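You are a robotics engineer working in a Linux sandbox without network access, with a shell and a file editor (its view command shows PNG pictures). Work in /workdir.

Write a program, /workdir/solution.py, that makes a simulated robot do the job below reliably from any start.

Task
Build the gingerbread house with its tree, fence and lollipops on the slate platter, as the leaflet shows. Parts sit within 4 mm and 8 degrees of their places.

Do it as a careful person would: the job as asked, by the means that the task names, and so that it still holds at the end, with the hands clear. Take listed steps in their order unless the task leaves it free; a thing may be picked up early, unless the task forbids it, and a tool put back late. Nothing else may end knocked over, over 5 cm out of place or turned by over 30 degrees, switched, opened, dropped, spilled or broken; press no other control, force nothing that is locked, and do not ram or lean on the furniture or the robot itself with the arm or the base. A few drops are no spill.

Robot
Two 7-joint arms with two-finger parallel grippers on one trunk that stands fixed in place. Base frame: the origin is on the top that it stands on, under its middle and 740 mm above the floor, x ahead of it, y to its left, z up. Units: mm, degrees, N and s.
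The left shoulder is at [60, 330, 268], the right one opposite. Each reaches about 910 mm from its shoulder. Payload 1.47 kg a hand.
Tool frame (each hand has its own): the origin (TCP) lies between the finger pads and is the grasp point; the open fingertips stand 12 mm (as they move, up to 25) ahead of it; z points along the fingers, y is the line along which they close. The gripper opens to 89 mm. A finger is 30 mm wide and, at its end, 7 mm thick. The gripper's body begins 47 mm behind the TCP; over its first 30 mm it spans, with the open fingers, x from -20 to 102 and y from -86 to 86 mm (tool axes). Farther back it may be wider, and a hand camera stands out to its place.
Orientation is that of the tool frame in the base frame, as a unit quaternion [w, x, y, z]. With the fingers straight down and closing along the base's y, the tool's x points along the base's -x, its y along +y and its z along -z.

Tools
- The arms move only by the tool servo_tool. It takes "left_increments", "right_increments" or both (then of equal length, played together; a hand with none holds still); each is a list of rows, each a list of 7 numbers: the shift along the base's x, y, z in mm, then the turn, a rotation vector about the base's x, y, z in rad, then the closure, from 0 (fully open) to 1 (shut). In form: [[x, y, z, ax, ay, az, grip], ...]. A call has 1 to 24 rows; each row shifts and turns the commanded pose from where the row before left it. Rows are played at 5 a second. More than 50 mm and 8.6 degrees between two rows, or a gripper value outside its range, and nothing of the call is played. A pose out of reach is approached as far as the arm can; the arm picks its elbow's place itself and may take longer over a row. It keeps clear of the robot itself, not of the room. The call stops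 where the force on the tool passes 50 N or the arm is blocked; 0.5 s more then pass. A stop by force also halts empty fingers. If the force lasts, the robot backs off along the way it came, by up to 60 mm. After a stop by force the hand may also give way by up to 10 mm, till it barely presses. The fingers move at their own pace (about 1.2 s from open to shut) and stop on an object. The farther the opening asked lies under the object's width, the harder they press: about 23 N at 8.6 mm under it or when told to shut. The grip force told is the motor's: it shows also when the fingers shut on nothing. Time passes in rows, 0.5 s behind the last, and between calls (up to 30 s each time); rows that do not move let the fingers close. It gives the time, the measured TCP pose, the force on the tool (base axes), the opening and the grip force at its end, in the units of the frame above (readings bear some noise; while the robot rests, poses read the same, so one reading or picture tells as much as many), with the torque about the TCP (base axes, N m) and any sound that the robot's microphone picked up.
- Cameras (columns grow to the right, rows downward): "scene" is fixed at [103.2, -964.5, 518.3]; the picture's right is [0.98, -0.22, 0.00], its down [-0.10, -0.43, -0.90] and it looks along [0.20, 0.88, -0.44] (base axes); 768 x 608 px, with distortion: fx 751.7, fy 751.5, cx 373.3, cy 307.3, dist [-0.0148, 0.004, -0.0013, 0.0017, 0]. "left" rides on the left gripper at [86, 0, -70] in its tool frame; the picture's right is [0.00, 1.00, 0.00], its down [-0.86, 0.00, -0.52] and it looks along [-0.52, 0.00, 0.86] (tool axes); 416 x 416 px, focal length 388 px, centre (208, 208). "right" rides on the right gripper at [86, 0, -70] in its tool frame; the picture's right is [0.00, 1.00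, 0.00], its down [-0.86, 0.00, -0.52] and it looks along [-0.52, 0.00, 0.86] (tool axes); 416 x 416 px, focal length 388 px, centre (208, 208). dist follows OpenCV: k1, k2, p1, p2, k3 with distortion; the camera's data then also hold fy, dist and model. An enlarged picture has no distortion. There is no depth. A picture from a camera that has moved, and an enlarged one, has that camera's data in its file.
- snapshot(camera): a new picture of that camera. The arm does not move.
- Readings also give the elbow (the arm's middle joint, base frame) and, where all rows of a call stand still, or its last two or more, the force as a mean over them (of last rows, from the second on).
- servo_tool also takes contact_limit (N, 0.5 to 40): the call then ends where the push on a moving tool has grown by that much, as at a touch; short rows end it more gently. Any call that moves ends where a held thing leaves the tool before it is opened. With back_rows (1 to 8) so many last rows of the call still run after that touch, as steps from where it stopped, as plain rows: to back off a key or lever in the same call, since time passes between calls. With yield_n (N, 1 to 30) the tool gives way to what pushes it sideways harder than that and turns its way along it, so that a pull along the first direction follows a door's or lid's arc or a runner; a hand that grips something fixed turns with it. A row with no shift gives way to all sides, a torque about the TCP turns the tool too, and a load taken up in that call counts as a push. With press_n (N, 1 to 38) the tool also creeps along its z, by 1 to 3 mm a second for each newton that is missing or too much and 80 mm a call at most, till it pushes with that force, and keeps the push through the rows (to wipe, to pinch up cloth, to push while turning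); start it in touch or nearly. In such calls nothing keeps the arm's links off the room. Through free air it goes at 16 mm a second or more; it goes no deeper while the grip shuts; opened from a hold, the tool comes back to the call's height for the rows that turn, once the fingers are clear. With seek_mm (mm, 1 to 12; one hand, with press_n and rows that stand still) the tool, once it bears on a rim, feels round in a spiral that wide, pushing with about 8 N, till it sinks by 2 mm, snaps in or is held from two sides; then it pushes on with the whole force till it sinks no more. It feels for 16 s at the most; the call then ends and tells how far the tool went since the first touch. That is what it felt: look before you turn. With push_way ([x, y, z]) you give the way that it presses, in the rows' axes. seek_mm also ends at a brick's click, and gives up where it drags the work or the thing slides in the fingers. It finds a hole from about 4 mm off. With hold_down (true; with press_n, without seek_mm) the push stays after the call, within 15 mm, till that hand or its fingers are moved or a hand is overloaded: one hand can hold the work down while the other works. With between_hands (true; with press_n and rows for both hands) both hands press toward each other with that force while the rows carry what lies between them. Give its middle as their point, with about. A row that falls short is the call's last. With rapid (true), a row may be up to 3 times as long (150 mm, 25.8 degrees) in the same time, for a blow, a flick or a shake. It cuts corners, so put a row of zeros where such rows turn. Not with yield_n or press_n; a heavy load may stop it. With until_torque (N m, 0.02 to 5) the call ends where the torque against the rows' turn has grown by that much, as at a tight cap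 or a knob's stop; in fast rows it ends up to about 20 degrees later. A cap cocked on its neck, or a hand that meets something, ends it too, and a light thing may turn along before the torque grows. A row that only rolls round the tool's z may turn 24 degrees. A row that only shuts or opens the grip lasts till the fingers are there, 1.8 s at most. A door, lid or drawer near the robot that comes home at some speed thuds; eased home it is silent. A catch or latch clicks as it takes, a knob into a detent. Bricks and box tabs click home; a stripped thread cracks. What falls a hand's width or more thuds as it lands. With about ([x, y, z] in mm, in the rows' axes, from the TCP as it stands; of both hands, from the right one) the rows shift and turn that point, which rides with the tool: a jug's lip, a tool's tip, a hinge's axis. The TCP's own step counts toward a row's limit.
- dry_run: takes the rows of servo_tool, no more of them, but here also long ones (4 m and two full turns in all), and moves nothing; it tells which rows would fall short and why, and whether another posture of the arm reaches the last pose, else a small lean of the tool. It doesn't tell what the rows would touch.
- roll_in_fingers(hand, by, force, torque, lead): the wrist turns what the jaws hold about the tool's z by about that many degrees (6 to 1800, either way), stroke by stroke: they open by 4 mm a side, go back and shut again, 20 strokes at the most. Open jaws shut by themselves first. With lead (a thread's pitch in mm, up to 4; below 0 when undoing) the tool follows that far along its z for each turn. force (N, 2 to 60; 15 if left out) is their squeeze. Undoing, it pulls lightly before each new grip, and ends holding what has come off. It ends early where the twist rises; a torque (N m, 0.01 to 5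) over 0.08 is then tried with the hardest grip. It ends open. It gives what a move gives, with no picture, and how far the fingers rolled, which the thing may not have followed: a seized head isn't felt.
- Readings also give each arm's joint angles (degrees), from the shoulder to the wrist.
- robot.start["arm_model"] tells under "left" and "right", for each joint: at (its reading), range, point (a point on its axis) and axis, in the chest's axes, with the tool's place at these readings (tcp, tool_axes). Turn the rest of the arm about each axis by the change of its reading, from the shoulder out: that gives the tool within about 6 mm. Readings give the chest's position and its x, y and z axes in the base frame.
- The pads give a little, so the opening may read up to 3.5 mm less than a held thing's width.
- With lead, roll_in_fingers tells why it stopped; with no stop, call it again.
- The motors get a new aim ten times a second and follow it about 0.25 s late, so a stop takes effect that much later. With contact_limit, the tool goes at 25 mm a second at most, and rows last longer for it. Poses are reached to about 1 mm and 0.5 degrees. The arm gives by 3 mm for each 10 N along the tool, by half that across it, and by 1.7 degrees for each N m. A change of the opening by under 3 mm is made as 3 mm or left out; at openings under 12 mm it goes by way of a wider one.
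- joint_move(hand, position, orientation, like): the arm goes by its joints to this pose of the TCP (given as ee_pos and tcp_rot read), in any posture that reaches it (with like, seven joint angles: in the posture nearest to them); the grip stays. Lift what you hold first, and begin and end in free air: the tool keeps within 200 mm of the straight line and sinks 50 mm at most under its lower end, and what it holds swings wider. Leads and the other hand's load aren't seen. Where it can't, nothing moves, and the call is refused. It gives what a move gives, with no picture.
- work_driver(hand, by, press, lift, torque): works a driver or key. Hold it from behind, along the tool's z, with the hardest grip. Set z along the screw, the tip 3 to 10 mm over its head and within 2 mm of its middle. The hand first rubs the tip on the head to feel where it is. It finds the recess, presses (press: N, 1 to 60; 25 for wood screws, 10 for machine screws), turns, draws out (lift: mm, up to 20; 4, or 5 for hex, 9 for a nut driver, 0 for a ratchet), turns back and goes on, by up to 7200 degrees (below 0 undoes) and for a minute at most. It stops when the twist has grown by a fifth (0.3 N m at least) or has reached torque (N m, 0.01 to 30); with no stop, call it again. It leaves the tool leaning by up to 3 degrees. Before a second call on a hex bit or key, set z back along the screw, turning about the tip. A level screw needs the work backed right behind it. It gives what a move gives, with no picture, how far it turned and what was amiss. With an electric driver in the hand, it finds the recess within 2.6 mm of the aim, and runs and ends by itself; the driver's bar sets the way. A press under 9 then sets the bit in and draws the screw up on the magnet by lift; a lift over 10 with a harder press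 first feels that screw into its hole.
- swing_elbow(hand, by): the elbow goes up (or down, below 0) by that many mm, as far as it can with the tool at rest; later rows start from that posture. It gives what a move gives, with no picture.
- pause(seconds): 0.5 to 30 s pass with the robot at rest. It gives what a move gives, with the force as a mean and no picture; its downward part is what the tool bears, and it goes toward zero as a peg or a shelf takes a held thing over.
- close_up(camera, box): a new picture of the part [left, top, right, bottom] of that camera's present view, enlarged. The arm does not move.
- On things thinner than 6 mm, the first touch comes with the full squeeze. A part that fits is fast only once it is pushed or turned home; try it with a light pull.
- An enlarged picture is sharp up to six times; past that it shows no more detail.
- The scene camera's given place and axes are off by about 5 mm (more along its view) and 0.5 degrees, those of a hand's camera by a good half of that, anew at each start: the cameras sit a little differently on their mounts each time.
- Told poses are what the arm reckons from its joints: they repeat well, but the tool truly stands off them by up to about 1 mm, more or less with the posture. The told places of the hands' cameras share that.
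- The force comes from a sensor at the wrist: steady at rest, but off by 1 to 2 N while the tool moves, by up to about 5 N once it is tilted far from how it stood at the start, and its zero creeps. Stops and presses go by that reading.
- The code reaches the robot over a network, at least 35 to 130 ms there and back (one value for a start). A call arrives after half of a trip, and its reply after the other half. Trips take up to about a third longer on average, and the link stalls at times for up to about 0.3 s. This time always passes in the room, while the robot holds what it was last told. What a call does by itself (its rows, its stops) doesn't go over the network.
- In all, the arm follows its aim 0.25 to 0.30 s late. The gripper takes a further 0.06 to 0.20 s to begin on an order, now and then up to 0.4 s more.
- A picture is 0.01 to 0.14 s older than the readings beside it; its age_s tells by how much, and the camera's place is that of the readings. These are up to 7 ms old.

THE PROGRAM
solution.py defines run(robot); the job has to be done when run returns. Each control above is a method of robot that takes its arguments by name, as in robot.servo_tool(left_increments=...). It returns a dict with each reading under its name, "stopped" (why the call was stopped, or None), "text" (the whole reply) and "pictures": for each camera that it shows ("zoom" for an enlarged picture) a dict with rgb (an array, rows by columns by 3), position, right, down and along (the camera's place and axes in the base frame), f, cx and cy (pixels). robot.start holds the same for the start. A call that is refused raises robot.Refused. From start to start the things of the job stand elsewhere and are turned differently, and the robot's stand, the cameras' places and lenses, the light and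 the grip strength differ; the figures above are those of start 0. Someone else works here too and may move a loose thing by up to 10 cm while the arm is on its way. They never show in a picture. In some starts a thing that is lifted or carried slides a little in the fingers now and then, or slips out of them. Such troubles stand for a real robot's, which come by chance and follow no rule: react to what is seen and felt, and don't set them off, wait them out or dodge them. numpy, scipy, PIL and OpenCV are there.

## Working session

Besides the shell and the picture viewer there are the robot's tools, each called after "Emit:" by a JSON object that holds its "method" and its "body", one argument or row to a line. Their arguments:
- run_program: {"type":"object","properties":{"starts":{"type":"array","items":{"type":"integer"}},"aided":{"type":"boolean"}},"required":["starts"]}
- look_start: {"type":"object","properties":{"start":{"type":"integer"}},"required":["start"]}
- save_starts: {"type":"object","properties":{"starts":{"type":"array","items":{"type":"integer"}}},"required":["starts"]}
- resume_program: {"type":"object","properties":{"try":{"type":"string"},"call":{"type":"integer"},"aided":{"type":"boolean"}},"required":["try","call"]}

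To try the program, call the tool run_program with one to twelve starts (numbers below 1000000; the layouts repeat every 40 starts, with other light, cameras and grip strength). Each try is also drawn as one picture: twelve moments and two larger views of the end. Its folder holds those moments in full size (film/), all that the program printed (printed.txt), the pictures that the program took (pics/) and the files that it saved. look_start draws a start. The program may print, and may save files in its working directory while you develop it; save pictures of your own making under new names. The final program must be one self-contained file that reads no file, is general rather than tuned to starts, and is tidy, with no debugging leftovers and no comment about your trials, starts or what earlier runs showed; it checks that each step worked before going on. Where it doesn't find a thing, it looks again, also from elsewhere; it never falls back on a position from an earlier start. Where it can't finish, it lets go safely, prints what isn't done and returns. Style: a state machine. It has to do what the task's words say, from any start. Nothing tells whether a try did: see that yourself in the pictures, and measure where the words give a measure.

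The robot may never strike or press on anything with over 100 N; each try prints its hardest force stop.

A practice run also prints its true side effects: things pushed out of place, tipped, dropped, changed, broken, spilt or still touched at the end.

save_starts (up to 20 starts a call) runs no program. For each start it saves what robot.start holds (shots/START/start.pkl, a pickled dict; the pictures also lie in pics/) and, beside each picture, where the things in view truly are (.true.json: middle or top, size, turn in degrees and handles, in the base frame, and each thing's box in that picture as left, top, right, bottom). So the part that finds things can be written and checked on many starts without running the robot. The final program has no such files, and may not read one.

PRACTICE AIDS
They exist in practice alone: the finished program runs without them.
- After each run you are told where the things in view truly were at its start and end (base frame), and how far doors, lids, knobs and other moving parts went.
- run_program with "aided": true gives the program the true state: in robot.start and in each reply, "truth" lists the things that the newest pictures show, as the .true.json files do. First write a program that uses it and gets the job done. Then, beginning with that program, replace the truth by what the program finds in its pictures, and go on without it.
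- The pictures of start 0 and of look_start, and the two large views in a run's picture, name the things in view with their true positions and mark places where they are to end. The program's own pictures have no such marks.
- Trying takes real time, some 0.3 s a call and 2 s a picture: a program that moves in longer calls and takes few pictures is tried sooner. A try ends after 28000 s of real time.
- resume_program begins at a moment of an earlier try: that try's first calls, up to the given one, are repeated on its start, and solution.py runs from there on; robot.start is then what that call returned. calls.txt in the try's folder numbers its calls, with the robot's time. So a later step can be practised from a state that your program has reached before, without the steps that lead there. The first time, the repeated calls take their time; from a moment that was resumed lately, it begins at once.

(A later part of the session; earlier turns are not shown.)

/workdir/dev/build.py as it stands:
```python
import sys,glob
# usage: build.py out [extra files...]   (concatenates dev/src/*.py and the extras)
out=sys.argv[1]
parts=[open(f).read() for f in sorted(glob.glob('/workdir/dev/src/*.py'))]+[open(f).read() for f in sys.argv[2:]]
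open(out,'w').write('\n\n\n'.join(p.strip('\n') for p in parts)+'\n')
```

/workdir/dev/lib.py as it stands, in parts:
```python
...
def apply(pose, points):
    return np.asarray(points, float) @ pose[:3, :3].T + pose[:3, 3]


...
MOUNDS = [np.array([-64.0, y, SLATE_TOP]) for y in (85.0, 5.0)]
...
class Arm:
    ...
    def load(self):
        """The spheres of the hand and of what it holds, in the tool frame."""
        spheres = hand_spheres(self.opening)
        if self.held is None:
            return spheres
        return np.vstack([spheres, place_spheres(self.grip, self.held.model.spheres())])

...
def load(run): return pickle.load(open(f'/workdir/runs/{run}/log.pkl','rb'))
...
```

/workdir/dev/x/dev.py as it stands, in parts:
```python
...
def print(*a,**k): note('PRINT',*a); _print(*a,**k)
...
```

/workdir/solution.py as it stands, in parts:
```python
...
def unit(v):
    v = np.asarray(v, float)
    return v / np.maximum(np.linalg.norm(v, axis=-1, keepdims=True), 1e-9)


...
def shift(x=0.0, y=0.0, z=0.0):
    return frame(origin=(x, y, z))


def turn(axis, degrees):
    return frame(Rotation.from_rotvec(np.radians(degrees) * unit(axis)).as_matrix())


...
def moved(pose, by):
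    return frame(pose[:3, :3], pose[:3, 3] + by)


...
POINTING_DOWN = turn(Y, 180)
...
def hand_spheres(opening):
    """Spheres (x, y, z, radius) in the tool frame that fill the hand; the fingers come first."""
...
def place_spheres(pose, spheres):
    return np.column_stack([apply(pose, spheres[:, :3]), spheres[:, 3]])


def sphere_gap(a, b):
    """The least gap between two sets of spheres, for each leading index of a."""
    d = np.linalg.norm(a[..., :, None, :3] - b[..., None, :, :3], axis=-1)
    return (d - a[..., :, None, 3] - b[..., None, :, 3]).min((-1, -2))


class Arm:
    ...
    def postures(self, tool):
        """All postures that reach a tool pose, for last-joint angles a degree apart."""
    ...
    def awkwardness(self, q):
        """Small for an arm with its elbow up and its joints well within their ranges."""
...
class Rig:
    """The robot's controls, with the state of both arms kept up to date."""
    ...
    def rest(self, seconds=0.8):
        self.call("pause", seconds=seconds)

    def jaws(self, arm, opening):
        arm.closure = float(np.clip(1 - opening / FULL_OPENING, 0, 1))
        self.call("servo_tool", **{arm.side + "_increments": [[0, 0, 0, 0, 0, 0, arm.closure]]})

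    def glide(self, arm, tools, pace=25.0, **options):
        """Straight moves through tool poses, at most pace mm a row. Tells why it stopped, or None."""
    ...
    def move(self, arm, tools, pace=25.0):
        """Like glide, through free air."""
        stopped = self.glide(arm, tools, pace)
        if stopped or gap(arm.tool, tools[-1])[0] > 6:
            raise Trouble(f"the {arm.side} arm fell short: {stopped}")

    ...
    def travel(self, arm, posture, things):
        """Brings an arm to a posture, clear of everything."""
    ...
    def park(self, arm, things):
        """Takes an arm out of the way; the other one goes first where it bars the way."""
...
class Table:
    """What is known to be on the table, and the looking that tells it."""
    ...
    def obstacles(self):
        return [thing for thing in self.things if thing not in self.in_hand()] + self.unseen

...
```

View /workdir/dev/m1.png

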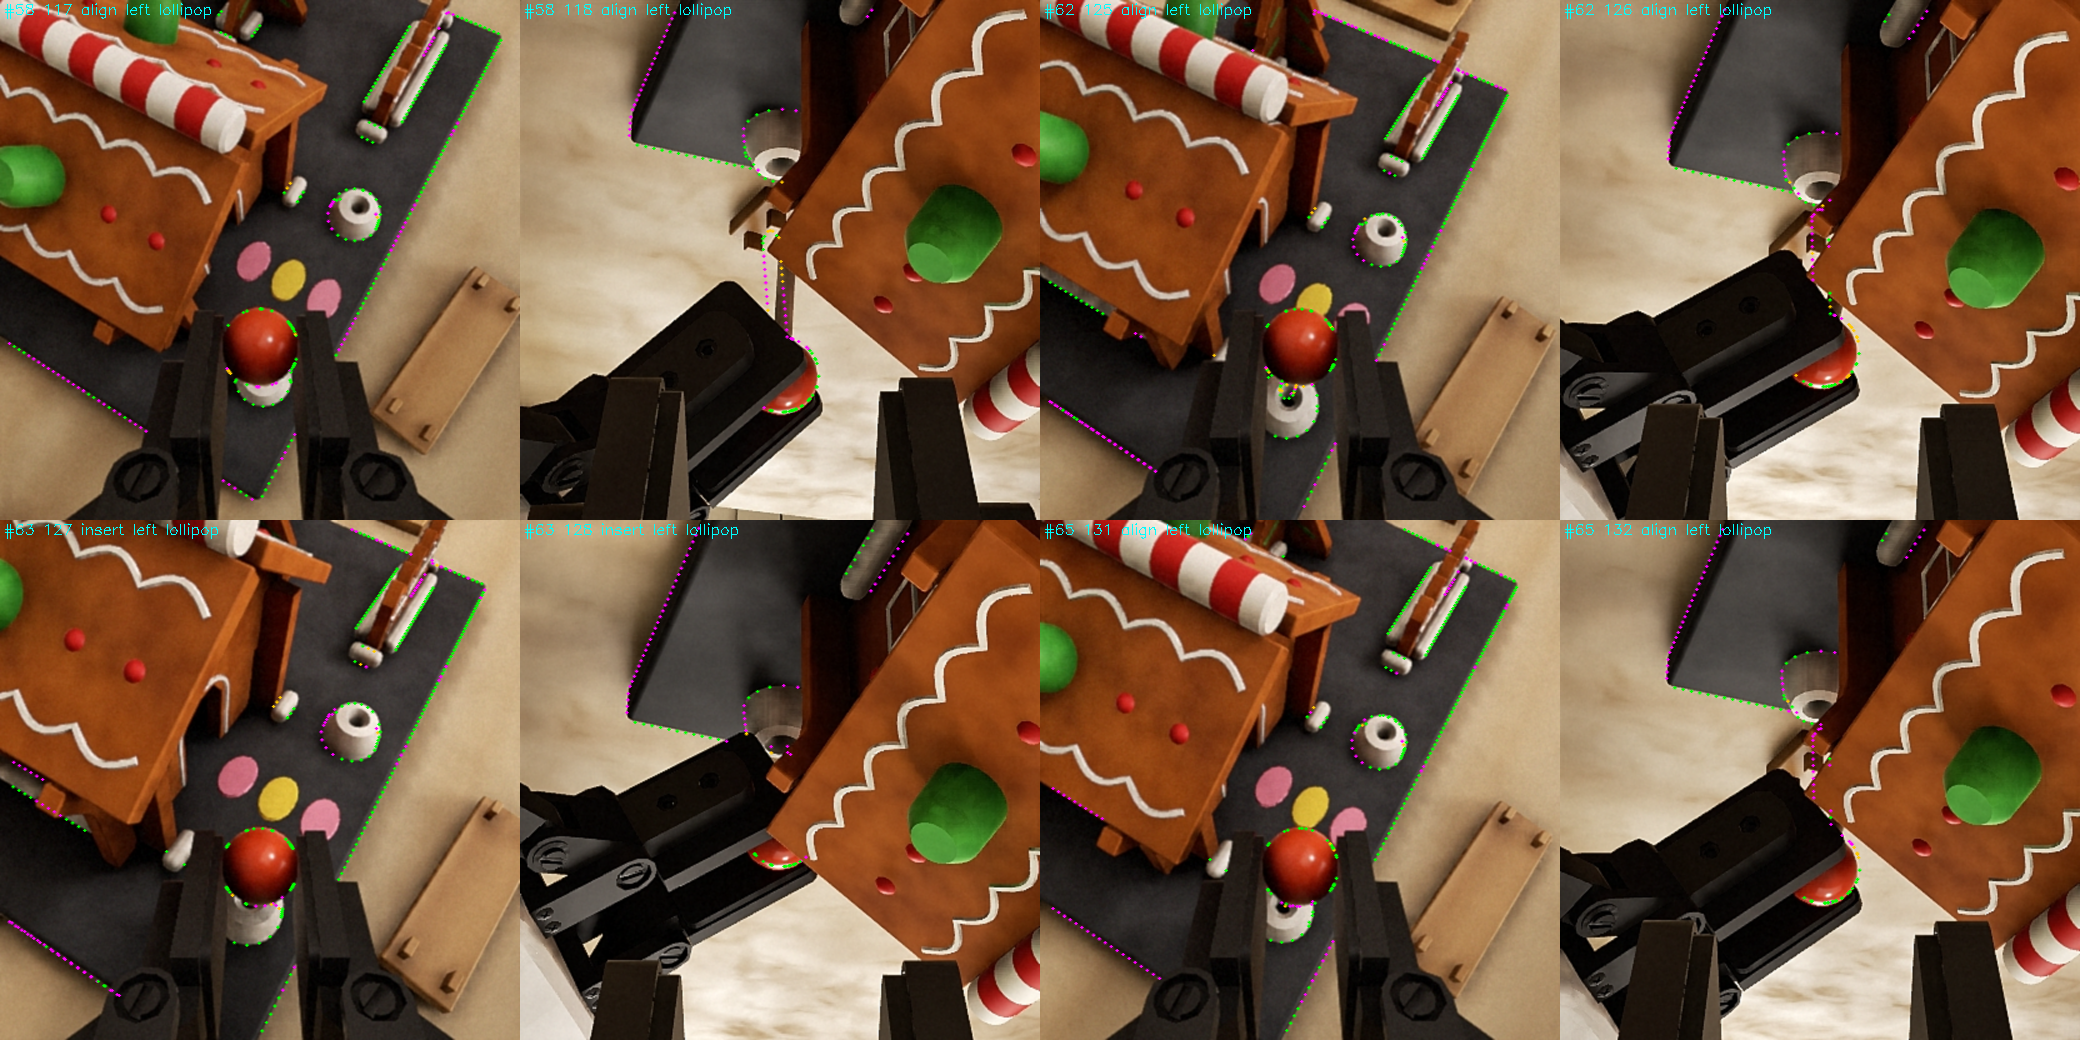

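```bash
cd /workdir/dev; cat x/exp4.py | head -40; ls ../runs/019_start0 ../runs/021_start10; python3 - <<'E'
from lib import *
for r in ('019_start0','019_start10'):
    D=load(r)
    for l in D['log'][-12:]:
        print(l['call'],l['name'],[(t['centre'],t.get('tilt'),t['foot_top_z']) for t in l['truth'] if 'lolli' in t['name']])
    print([t for t in l['truth'] if 'lolli' in t['name']][0])
    P=[p for k,p,s in l['things'] if k=='platter'][0]; print(apply(P,MOUNDS))
E
```

```text
def run(robot):
    import pickle,time
    rig=Rig(robot); out=[]
    table=Table(rig); things=table.obstacles()
    for a in rig.arms.values(): rig.park(a,things)
    R=rig.arms['right']; L=rig.arms['left']
    def go(arm,tool):
        qs=arm.postures(tool); rig.travel(arm,qs[np.argmin(arm.awkwardness(qs))],things)
    for arm in (L,R):
      if arm is L: go(R,shift(170,-690,420)@turn(Z,120)@POINTING_DOWN)
      else: rig.park(L,things)
      for yaw in (0,90,180,270):
       for lean in ((0,15) if arm is L else (10,25,40)):
        tool=shift(290,-330,130)@turn(Y,lean)@turn(Z,yaw)@POINTING_DOWN
        try: go(arm,tool)
        except Exception as e: print(arm.side,yaw,lean,'X'); continue
        for op in (24,89):
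            rig.jaws(arm,op)
            rows=[[0,0,-100,0,0,0,arm.closure],[-30,0,0,0,0,0,arm.closure]]+[[-8,0,0,0,0,0,arm.closure]]*22
            r=robot.dry_run(**{arm.side+'_increments':rows})
            out.append(dict(side=arm.side,yaw=yaw,lean=lean,op=op,tool=arm.tool,q=arm.joints,o=rig.other(arm).joints,r={k:v for k,v in r.items() if k not in('pictures','truth')}))
    pickle.dump(dict(start=robot.start,out=out),open('jm.pkl','wb')); print(out[0]['r']['text'][:700])
../runs/019_start0:
calls.txt
film
film.png
log.pkl
notes.txt
pics
printed.txt
solution.py

../runs/021_start10:
calls.txt
film
film.png
jm.pkl
pics
printed.txt
solution.py
483 insert left lollipop [([321.0, -23.0, 38.0], 0, [12.0, 65.0]), ([217.0, -240.0, 6.0], 80, [-9.0, 22.0])]
487 check left lollipop [([317.0, -22.0, 38.0], 10, [10.0, 66.0]), ([217.0, -240.0, 6.0], 80, [-9.0, 22.0])]
489 check left lollipop [([317.0, -22.0, 38.0], 10, [10.0, 66.0]), ([217.0, -240.0, 6.0], 80, [-9.0, 22.0])]
497 approach right lollipop [([317.0, -22.0, 38.0], 10, [10.0, 66.0]), ([217.0, -240.0, 6.0], 80, [-9.0, 22.0])]
507 align right lollipop [([317.0, -22.0, 38.0], 10, [10.0, 66.0]), ([321.0, -103.0, 73.0], 2, [47.0, 100.0])]
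510 align right lollipop [([317.0, -22.0, 38.0], 10, [10.0, 66.0]), ([321.0, -103.0, 73.0], 2, [47.0, 100.0])]
513 align right lollipop [([317.0, -22.0, 38.0], 10, [10.0, 66.0]), ([320.0, -103.0, 56.0], 1, [30.0, 83.0])]
515 align right lollipop [([317.0, -22.0, 38.0], 10, [10.0, 66.0]), ([320.0, -103.0, 56.0], 1, [30.0, 83.0])]
518 insert right lollipop [([317.0, -22.0, 38.0], 10, [10.0, 66.0]), ([319.0, -103.0, 39.0], 0, [13.0, 65.0])]
520 insert right lollipop [([317.0, -22.0, 38.0], 10, [10.0, 66.0]), ([319.0, -103.0, 39.0], 0, [13.0, 65.0])]
524 check right lollipop [([317.0, -22.0, 38.0], 10, [10.0, 66.0]), ([319.0, -102.0, 38.0], 2, [12.0, 65.0])]
526 check right lollipop [([317.0, -22.0, 38.0], 10, [10.0, 66.0]), ([319.0, -102.0, 38.0], 2, [12.0, 65.0])]
{'name': 'orange lollipop', 'centre': [317.0, -22.0, 38.0], 'size': [19.0, 19.0, 52.0], 'yaw': 21.0, 'tilt': 10, 'foot_top_z': [10.0, 66.0]}
[[ 319.3   -23.     11.55]
 [ 318.74 -103.     11.52]]
558 insert left lollipop [([362.0, -224.0, 38.0], 3, [11.0, 65.0]), ([241.0, -366.0, 6.0], 80, [-9.0, 22.0])]
562 check left lollipop [([361.0, -226.0, 38.0], 9, [10.0, 66.0]), ([241.0, -366.0, 6.0], 80, [-9.0, 22.0])]
564 check left lollipop [([361.0, -226.0, 38.0], 9, [10.0, 66.0]), ([241.0, -366.0, 6.0], 80, [-9.0, 22.0])]
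571 approach right lollipop [([361.0, -226.0, 38.0], 9, [10.0, 66.0]), ([241.0, -366.0, 6.0], 80, [-9.0, 22.0])]
582 align right lollipop [([361.0, -226.0, 38.0], 9, [10.0, 66.0]), ([353.0, -300.0, 72.0], 5, [44.0, 99.0])]
586 align right lollipop [([361.0, -226.0, 38.0], 9, [10.0, 66.0]), ([353.0, -300.0, 72.0], 5, [44.0, 99.0])]
589 align right lollipop [([361.0, -226.0, 38.0], 9, [10.0, 66.0]), ([351.0, -302.0, 58.0], 5, [31.0, 85.0])]
591 align right lollipop [([361.0, -226.0, 38.0], 9, [10.0, 66.0]), ([351.0, -302.0, 58.0], 5, [31.0, 85.0])]
594 insert right lollipop [([361.0, -226.0, 38.0], 9, [10.0, 66.0]), ([353.0, -303.0, 39.0], 1, [12.0, 65.0])]
596 insert right lollipop [([361.0, -226.0, 38.0], 9, [10.0, 66.0]), ([353.0, -302.0, 39.0], 1, [12.0, 65.0])]
600 check right lollipop [([361.0, -226.0, 38.0], 9, [10.0, 66.0]), ([352.0, -302.0, 38.0], 0, [12.0, 65.0])]
602 check right lollipop [([361.0, -226.0, 38.0], 9, [10.0, 66.0]), ([352.0, -302.0, 38.0], 0, [12.0, 65.0])]
{'name': 'orange lollipop', 'centre': [361.0, -226.0, 38.0], 'size': [19.0, 19.0, 52.0], 'yaw': 35.0, 'tilt': 9, 'foot_top_z': [10.0, 66.0]}
[[ 362.32 -222.18   12.04]
 [ 353.63 -301.71   11.83]]
```

```bash
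cd /workdir/dev; sed -n '515,530p' ../runs/019_start0/calls.txt | cut -c1-160; cat > x/exp5.py <<'E'
import pickle
np.set_printoptions(precision=1,suppress=True,linewidth=200)
def run(robot):
    D=pickle.load(open('/workdir/runs/019_start0/log.pkl','rb'))
    robot.start={**D['start'],**robot.start}
    rig=Rig(robot); arm=rig.arms['left']; arm.closure=1-17.1/89
    def tr(tag):
        r=robot.snapshot(camera='right'); t=[t for t in r['truth'] if 'lolli' in t['name'] and t['centre'][1]<-60][0]
        print(tag,t['centre'],'tilt',t['tilt'],'yaw',t['yaw'],t['foot_top_z'])
    home=arm.tool.copy(); side=unit(np.cross(Z,home[:3,1])); print(home[:3,3],side,home[:3,2])
    tr('held')
    for d in (0,2.4,-2.4,1.7,3.2):
        rig.move(arm,[moved(home,1.5*Z)],1.5); rig.move(arm,[moved(home,1.5*Z+d*side)],1.0)
        rig.glide(arm,[moved(home,-1*Z+d*side)],1.0,contact_limit=2); rig.rest(); tr('d=%.1f held %s'%(d,arm.tool[:3,3]-home[:3,3]))
        rig.jaws(arm,27); tr(' released')
        rig.rest(30); tr(' 30s'); rig.rest(30); rig.rest(30); tr(' 90s')
        rig.jaws(arm,17.1); print(' squeeze',arm.squeeze)
E
cd ..; python3 dev/build.py solution.py dev/x/exp5.py
```

```text
515 809.1 s snapshot
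516 810.4 s pause
517 810.5 s close_up
518 811.9 s servo_tool
519 813.7 s servo_tool
520 815.0 s pause
521 815.1 s snapshot
522 816.5 s pause
523 816.5 s close_up
524 819.2 s joint_move
525 821.7 s joint_move
526 823.4 s joint_move
```

Emit:
{"method": "resume_program", "body": {
  "try": "019_start0",
  "call": 520,
  "aided": true
}}

```text
start 0: the program ran to its end; ended at 1314 s after 66 calls; force stops 0; side effects: none; picture: runs/022_start0/film.png
truly, at the start (base frame, mm): slate platter middle [383.0, -109.0, 12.0], turned -90.0 degrees; gingerbread side wall middle [360.0, 117.0, 36.0], turned -96.0 degrees; gingerbread side wall middle [398.0, 113.0, 36.0], turned -96.0 degrees; gingerbread door gable middle [435.0, 108.0, 52.0], turned -96.0 degrees; gingerbread back gable middle [473.0, 104.0, 52.0], turned -96.0 degrees; gingerbread roof panel middle [109.0, 56.0, 11.0], turned -175.0 degrees; gingerbread roof panel middle [233.0, -358.0, 11.0], turned 91.0 degrees; striped candy stick middle [215.0, -131.0, 12.0], turned -21.0 degrees; forked tree biscuit middle [424.0, -332.0, 37.0], turned -90.0 degrees; pointed tree biscuit middle [462.0, -332.0, 45.0], turned -90.0 degrees; fence biscuit middle [386.0, -332.0, 26.0], turned -90.0 degrees; orange lollipop middle [489.0, -454.0, 6.0], turned 160.0 degrees; orange lollipop middle [217.0, -240.0, 6.0], turned 144.0 degrees; gingerbread leaflet middle [626.0, -91.0, 133.0], turned -86.0 degrees; wall biscuit holder middle [416.0, 110.0, 9.0], turned -96.0 degrees; stick rest middle [215.0, -131.0, 6.0], turned -111.0 degrees
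truly, at the end (base frame, mm): slate platter middle [383.0, -109.0, 12.0], turned -90.0 degrees; gingerbread side wall middle [402.0, -100.0, 40.0], turned 180.0 degrees; gingerbread side wall middle [402.0, -28.0, 40.0], turned 180.0 degrees; gingerbread door gable middle [366.0, -64.0, 56.0], turned -90.0 degrees; gingerbread back gable middle [437.0, -64.0, 56.0], turned -90.0 degrees; gingerbread roof panel middle [401.0, -32.0, 90.0], turned 90.0 degrees; gingerbread roof panel middle [401.0, -96.0, 90.0], turned -90.0 degrees; striped candy stick middle [401.0, -64.0, 107.0], turned 90.0 degrees; forked tree biscuit middle [418.0, -187.0, 41.0], turned -91.0 degrees; pointed tree biscuit middle [418.0, -188.0, 49.0], turned 0.0 degrees; fence biscuit middle [331.0, -183.0, 30.0], turned -90.0 degrees; orange lollipop middle [320.0, -24.0, 38.0], turned 21.0 degrees; orange lollipop middle [320.0, -102.0, 38.0], turned 97.0 degrees; stick rest middle [214.0, -131.0, 6.0], turned -111.0 degrees; garden biscuit holder middle [405.0, -332.0, 12.0], turned -90.0 degrees; wall biscuit holder middle [416.0, 111.0, 9.0], turned -96.0 degrees
[ 253.5 -102.2  115.6] [-1.  0.  0.] [ 0.7  0.  -0.8]
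held [320.0, -102.0, 38.0] tilt 2 yaw 97.0 [12.0, 65.0]
d=0.0 held [ 0.1  0.1 -1.2] [320.0, -102.0, 38.0] tilt 2 yaw 97.0 [12.0, 65.0]
 released [320.0, -102.0, 38.0] tilt 2 yaw 97.0 [12.0, 65.0]
 30s [320.0, -102.0, 38.0] tilt 2 yaw 97.0 [12.0, 65.0]
 90s [320.0, -102.0, 38.0] tilt 2 yaw 97.0 [12.0, 65.0]
 squeeze 0.0
d=2.4 held [-2.2  0.4 -1.1] [320.0, -102.0, 38.0] tilt 2 yaw 97.0 [12.0, 65.0]
 released [320.0, -102.0, 38.0] tilt 2 yaw 97.0 [12.0, 65.0]
 30s [320.0, -102.0, 38.0] tilt 2 yaw 97.0 [12.0, 65.0]
 90s [320.0, -102.0, 38.0] tilt 2 yaw 97.0 [12.0, 65.0]
 squeeze 0.1
d=-2.4 held [ 1.5  0.  -0.8] [320.0, -102.0, 38.0] tilt 2 yaw 97.0 [12.0, 65.0]
 released [320.0, -102.0, 38.0] tilt 2 yaw 97.0 [12.0, 65.0]
 30s [320.0, -102.0, 38.0] tilt 2 yaw 97.0 [12.0, 65.0]
 90s [320.0, -102.0, 38.0] tilt 2 yaw 97.0 [12.0, 65.0]
 squeeze 0.0
d=1.7 held [-2.  -0.4 -0.6] [320.0, -102.0, 38.0] tilt 2 yaw 97.0 [12.0, 65.0]
 released [320.0, -102.0, 38.0] tilt 2 yaw 97.0 [12.0, 65.0]
 30s [320.0, -102.0, 38.0] tilt 2 yaw 97.0 [12.0, 65.0]
 90s [320.0, -102.0, 38.0] tilt 2 yaw 97.0 [12.0, 65.0]
 squeeze 0.2
d=3.2 held [-3.6 -0.1 -1.1] [320.0, -102.0, 38.0] tilt 2 yaw 97.0 [12.0, 65.0]
 released [320.0, -102.0, 38.0] tilt 2 yaw 97.0 [12.0, 65.0]
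 30s [320.0, -102.0, 38.0] tilt 2 yaw 97.0 [12.0, 65.0]
 90s [320.0, -102.0, 38.0] tilt 2 yaw 97.0 [12.0, 65.0]
 squeeze 0.1
```

```bash
cd /workdir/dev; sed -n '505,519p' ../runs/019_start0/calls.txt | cut -c1-160; cat > x/exp5.py <<'E'
import pickle
np.set_printoptions(precision=1,suppress=True,linewidth=200)
def run(robot):
    D=pickle.load(open('/workdir/runs/019_start0/log.pkl','rb'))
    robot.start={**D['start'],**robot.start}
    rig=Rig(robot); arm=rig.arms['left']; arm.closure=1-17.1/89
    def tr():
        r=robot.snapshot(camera='right'); t=[t for t in r['truth'] if 'lolli' in t['name'] and t['centre'][1]<-60][0]
        return '%s t%s z%s'%(t['centre'][:2],t['tilt'],t['foot_top_z'][0])
    home=arm.tool.copy(); side=unit(np.cross(Z,home[:3,1])); print(home[:3,3],side,home[:3,2],arm.opening)
    print(tr())
    for d in (0,2.4,-2.4,1.7,3.2,-3.2,0,1.2,-1.2,2.4):
        rig.move(arm,[moved(home,2.5*Z)],1.5); rig.move(arm,[moved(home,2.5*Z+d*side)],1.0)
        rig.glide(arm,[moved(home,-1*Z+d*side)],1.0,contact_limit=2); rig.rest(); o=['d=%.1f %s'%(d,arm.tool[:3,3]-home[:3,3]),tr()]
        rig.jaws(arm,27); o+=['| rel',tr()]
        rig.rest(20); o+=['| 20s',tr()]
        rig.jaws(arm,17.1); print(*o,'sq',arm.squeeze)
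E
cd ..; python3 dev/build.py solution.py dev/x/exp5.py
```

```text
505 797.4 s joint_move
506 798.7 s pause
507 798.8 s close_up
508 800.2 s servo_tool
509 801.6 s pause
510 801.6 s snapshot
511 803.0 s pause
512 803.0 s close_up
513 807.7 s servo_tool
514 809.0 s pause
515 809.1 s snapshot
516 810.4 s pause
517 810.5 s close_up
518 811.9 s servo_tool
519 813.7 s servo_tool
```

Emit:
{"method": "resume_program", "body": {
  "try": "019_start0",
  "call": 517,
  "aided": true
}}

```text
start 0: the program ran to its end; ended at 1095 s after 101 calls; force stops 0; side effects: lollipop is still touched; picture: runs/023_start0/film.png
truly, at the start (base frame, mm): slate platter middle [383.0, -109.0, 12.0], turned -90.0 degrees; gingerbread side wall middle [360.0, 117.0, 36.0], turned -96.0 degrees; gingerbread side wall middle [398.0, 113.0, 36.0], turned -96.0 degrees; gingerbread door gable middle [435.0, 108.0, 52.0], turned -96.0 degrees; gingerbread back gable middle [473.0, 104.0, 52.0], turned -96.0 degrees; gingerbread roof panel middle [109.0, 56.0, 11.0], turned -175.0 degrees; gingerbread roof panel middle [233.0, -358.0, 11.0], turned 91.0 degrees; striped candy stick middle [215.0, -131.0, 12.0], turned -21.0 degrees; forked tree biscuit middle [424.0, -332.0, 37.0], turned -90.0 degrees; pointed tree biscuit middle [462.0, -332.0, 45.0], turned -90.0 degrees; fence biscuit middle [386.0, -332.0, 26.0], turned -90.0 degrees; orange lollipop middle [489.0, -454.0, 6.0], turned 160.0 degrees; orange lollipop middle [217.0, -240.0, 6.0], turned 144.0 degrees; gingerbread leaflet middle [626.0, -91.0, 133.0], turned -86.0 degrees; wall biscuit holder middle [416.0, 110.0, 9.0], turned -96.0 degrees; stick rest middle [215.0, -131.0, 6.0], turned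 -111.0 degrees
truly, at the end (base frame, mm): slate platter middle [383.0, -109.0, 12.0], turned -90.0 degrees; gingerbread side wall middle [402.0, -100.0, 40.0], turned 180.0 degrees; gingerbread side wall middle [402.0, -28.0, 40.0], turned 180.0 degrees; gingerbread door gable middle [366.0, -64.0, 56.0], turned -90.0 degrees; gingerbread back gable middle [437.0, -64.0, 56.0], turned -90.0 degrees; gingerbread roof panel middle [401.0, -32.0, 90.0], turned 90.0 degrees; gingerbread roof panel middle [401.0, -96.0, 90.0], turned -90.0 degrees; striped candy stick middle [401.0, -64.0, 107.0], turned 90.0 degrees; forked tree biscuit middle [418.0, -187.0, 41.0], turned -91.0 degrees; pointed tree biscuit middle [418.0, -188.0, 49.0], turned 0.0 degrees; fence biscuit middle [331.0, -183.0, 30.0], turned -90.0 degrees; orange lollipop middle [320.0, -24.0, 38.0], turned 21.0 degrees; orange lollipop middle [316.0, -103.0, 38.0], turned 97.0 degrees; stick rest middle [214.0, -131.0, 6.0], turned -111.0 degrees; garden biscuit holder middle [405.0, -332.0, 12.0], turned -90.0 degrees; wall biscuit holder middle [416.0, 111.0, 9.0], turned -96.0 degrees
[ 299.5 -102.9   62.5] [-1.  0.  0.] [ 0.7  0.  -0.8] 18.4
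[319.0, -103.0] t0 z13.0
d=0.0 [-0.1 -0.3 -0.3] [319.0, -103.0] t0 z12.0 | rel [320.0, -104.0] t0 z12.0 | 20s [320.0, -104.0] t0 z12.0 sq 2.2
d=2.4 [-3.2 -0.2 -0.5] [318.0, -103.0] t4 z11.0 | rel [317.0, -103.0] t5 z11.0 | 20s [317.0, -103.0] t5 z11.0 sq 2.5
d=-2.4 [ 2.6  0.  -0.6] [321.0, -103.0] t3 z11.0 | rel [321.0, -103.0] t4 z11.0 | 20s [321.0, -103.0] t4 z11.0 sq 2.8
d=1.7 [-1.7 -0.4 -1. ] [318.0, -104.0] t2 z12.0 | rel [316.0, -102.0] t10 z10.0 | 20s [316.0, -102.0] t10 z10.0 sq 2.0
d=3.2 [-2.9  0.5 -1.3] [316.0, -103.0] t10 z11.0 | rel [316.0, -103.0] t10 z10.0 | 20s [316.0, -103.0] t10 z10.0 sq 2.3
d=-3.2 [ 2.9 -0.7 -0.5] [319.0, -104.0] t1 z12.0 | rel [319.0, -103.0] t0 z12.0 | 20s [319.0, -103.0] t0 z12.0 sq 2.5
d=0.0 [ 0.  -0.2 -0.6] [317.0, -103.0] t5 z11.0 | rel [316.0, -103.0] t10 z10.0 | 20s [316.0, -103.0] t10 z10.0 sq 2.6
d=1.2 [-1.6 -0.2 -0.3] [315.0, -103.0] t13 z11.0 | rel [316.0, -103.0] t10 z10.0 | 20s [316.0, -103.0] t10 z10.0 sq 2.2
d=-1.2 [ 1.5  0.  -0.1] [318.0, -103.0] t5 z11.0 | rel [316.0, -103.0] t10 z11.0 | 20s [316.0, -103.0] t10 z11.0 sq 2.5
d=2.4 [-3.1  0.3  1.1] [315.0, -103.0] t11 z12.0 | rel [316.0, -103.0] t10 z10.0 | 20s [316.0, -103.0] t10 z10.0 sq 2.5
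```

```bash
cd /workdir/dev; cat > x/exp6.py <<'E'
np.set_printoptions(precision=1,suppress=True,linewidth=200)
def run(robot):
    rig=Rig(robot); table=Table(rig); things=table.obstacles()
    for a in rig.arms.values(): rig.park(a,things)
    A=rig.arms['left']; Bm=rig.arms['right']
    def go(arm,tool):
        qs=arm.postures(tool); rig.travel(arm,qs[np.argmin(arm.awkwardness(qs))],things)
    ta=shift(330,-60,230)@turn(X,-45)@POINTING_DOWN
    for yawA,opA in ((0,56),(90,56)):
      rig.park(Bm,things); rig.jaws(A,opA); go(A,ta@turn(Z,yawA))
      for yawB in (0,-90):
       for off in (0,25,50):
        tb=shift(330,-60,230)@turn(X,45)@POINTING_DOWN
        tb=moved(tb,off*ta[:3,2])@turn(Z,yawB)
        try: rig.jaws(Bm,18); go(Bm,tb@shift(z=-150))
        except Exception as e: print('X',yawA,yawB,off,e); continue
        d=unit(Bm.tool[:3,2]); rows=[[*(d*35),0,0,0,Bm.closure]]*2+[[*(d*4),0,0,0,Bm.closure]]*22
        r=robot.dry_run(right_increments=[[float(x) for x in w] for w in rows])
        sa=place_spheres(A.tool,hand_spheres(A.opening)); out=[]
        for k in (2,7,12,17,22,24):
            sb=place_spheres(moved(Bm.tool,d*(70+4*(k-2))),hand_spheres(18))
            out.append('%d:%.0f/%.0f'%(k,sphere_gap(sa[:34],sb[:34]),sphere_gap(sa,sb)))
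        print(yawA,yawB,off,*out,'|',r['text'][:210].replace('\n',' '))
E
cd ..; python3 dev/build.py solution.py dev/x/exp6.py
```

```text
(no output)
```

Emit:
{"method": "run_program", "body": {
  "starts": [0],
  "aided": true
}}

```text
start 0: the program ran to its end; ended at 58 s after 48 calls; force stops 0; side effects: none; picture: runs/024_start0/film.png
truly, at the start (base frame, mm): slate platter middle [383.0, -109.0, 12.0], turned -90.0 degrees; gingerbread side wall middle [360.0, 117.0, 36.0], turned -96.0 degrees; gingerbread side wall middle [398.0, 113.0, 36.0], turned -96.0 degrees; gingerbread door gable middle [435.0, 108.0, 52.0], turned -96.0 degrees; gingerbread back gable middle [473.0, 104.0, 52.0], turned -96.0 degrees; gingerbread roof panel middle [109.0, 56.0, 11.0], turned -175.0 degrees; gingerbread roof panel middle [233.0, -358.0, 11.0], turned 91.0 degrees; striped candy stick middle [215.0, -131.0, 12.0], turned -21.0 degrees; forked tree biscuit middle [424.0, -332.0, 37.0], turned -90.0 degrees; pointed tree biscuit middle [462.0, -332.0, 45.0], turned -90.0 degrees; fence biscuit middle [386.0, -332.0, 26.0], turned -90.0 degrees; orange lollipop middle [489.0, -454.0, 6.0], turned 160.0 degrees; orange lollipop middle [217.0, -240.0, 6.0], turned 144.0 degrees; gingerbread leaflet middle [626.0, -91.0, 133.0], turned -86.0 degrees; wall biscuit holder middle [416.0, 110.0, 9.0], turned -96.0 degrees; stick rest middle [215.0, -131.0, 6.0], turned -111.0 degrees
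truly, at the end (base frame, mm): slate platter middle [383.0, -109.0, 12.0], turned -90.0 degrees; gingerbread side wall middle [360.0, 117.0, 36.0], turned -96.0 degrees; gingerbread side wall middle [398.0, 113.0, 36.0], turned -96.0 degrees; gingerbread door gable middle [435.0, 108.0, 52.0], turned -96.0 degrees; gingerbread back gable middle [473.0, 104.0, 52.0], turned -96.0 degrees; gingerbread roof panel middle [109.0, 56.0, 11.0], turned -175.0 degrees; gingerbread roof panel middle [233.0, -358.0, 11.0], turned 91.0 degrees; striped candy stick middle [215.0, -131.0, 12.0], turned -21.0 degrees; forked tree biscuit middle [424.0, -332.0, 37.0], turned -90.0 degrees; pointed tree biscuit middle [462.0, -332.0, 45.0], turned -90.0 degrees; fence biscuit middle [386.0, -332.0, 26.0], turned -90.0 degrees; orange lollipop middle [489.0, -454.0, 6.0], turned 160.0 degrees; orange lollipop middle [217.0, -240.0, 6.0], turned 144.0 degrees; stick rest middle [215.0, -131.0, 6.0], turned -111.0 degrees; wall biscuit holder middle [416.0, 110.0, 9.0], turned -96.0 degrees; gingerbread leaflet middle [626.0, -91.0, 133.0], turned -86.0 degrees
0 0 0 2:15/12 7:-3/-3 12:-11/-11 17:-11/-17 22:3/-14 24:-4/-19 | every row is in reach
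0 0 25 2:16/16 7:1/1 12:-7/-7 17:-7/-8 22:4/-13 24:-4/-13 | every row is in reach
0 0 50 2:27/27 7:15/15 12:8/8 17:8/5 22:15/-6 24:13/-11 | every row is in reach
0 -90 0 2:15/13 7:-4/-4 12:-6/-6 17:-6/-6 22:3/0 24:-5/-8 | every row is in reach
0 -90 25 2:16/16 7:1/1 12:-6/-6 17:-6/-6 22:3/2 24:-4/-4 | every row is in reach
0 -90 50 2:27/27 7:15/15 12:14/14 17:14/14 22:16/16 24:14/13 | every row is in reach
90 0 0 2:45/45 7:27/27 12:14/14 17:13/13 22:13/13 24:13/6 | every row is in reach
90 0 25 2:45/45 7:27/27 12:14/14 17:13/13 22:13/13 24:13/13 | every row is in reach
90 0 50 2:48/48 7:32/32 12:22/22 17:18/18 22:18/18 24:18/16 | every row is in reach
90 -90 0 2:44/44 7:26/26 12:13/13 17:6/6 22:6/4 24:6/1 | every row is in reach
90 -90 25 2:44/44 7:26/26 12:13/13 17:6/6 22:6/4 24:6/1 | every row is in reach
90 -90 50 2:48/48 7:32/32 12:21/21 17:18/18 22:18/17 24:18/16 | every row is in reach
```

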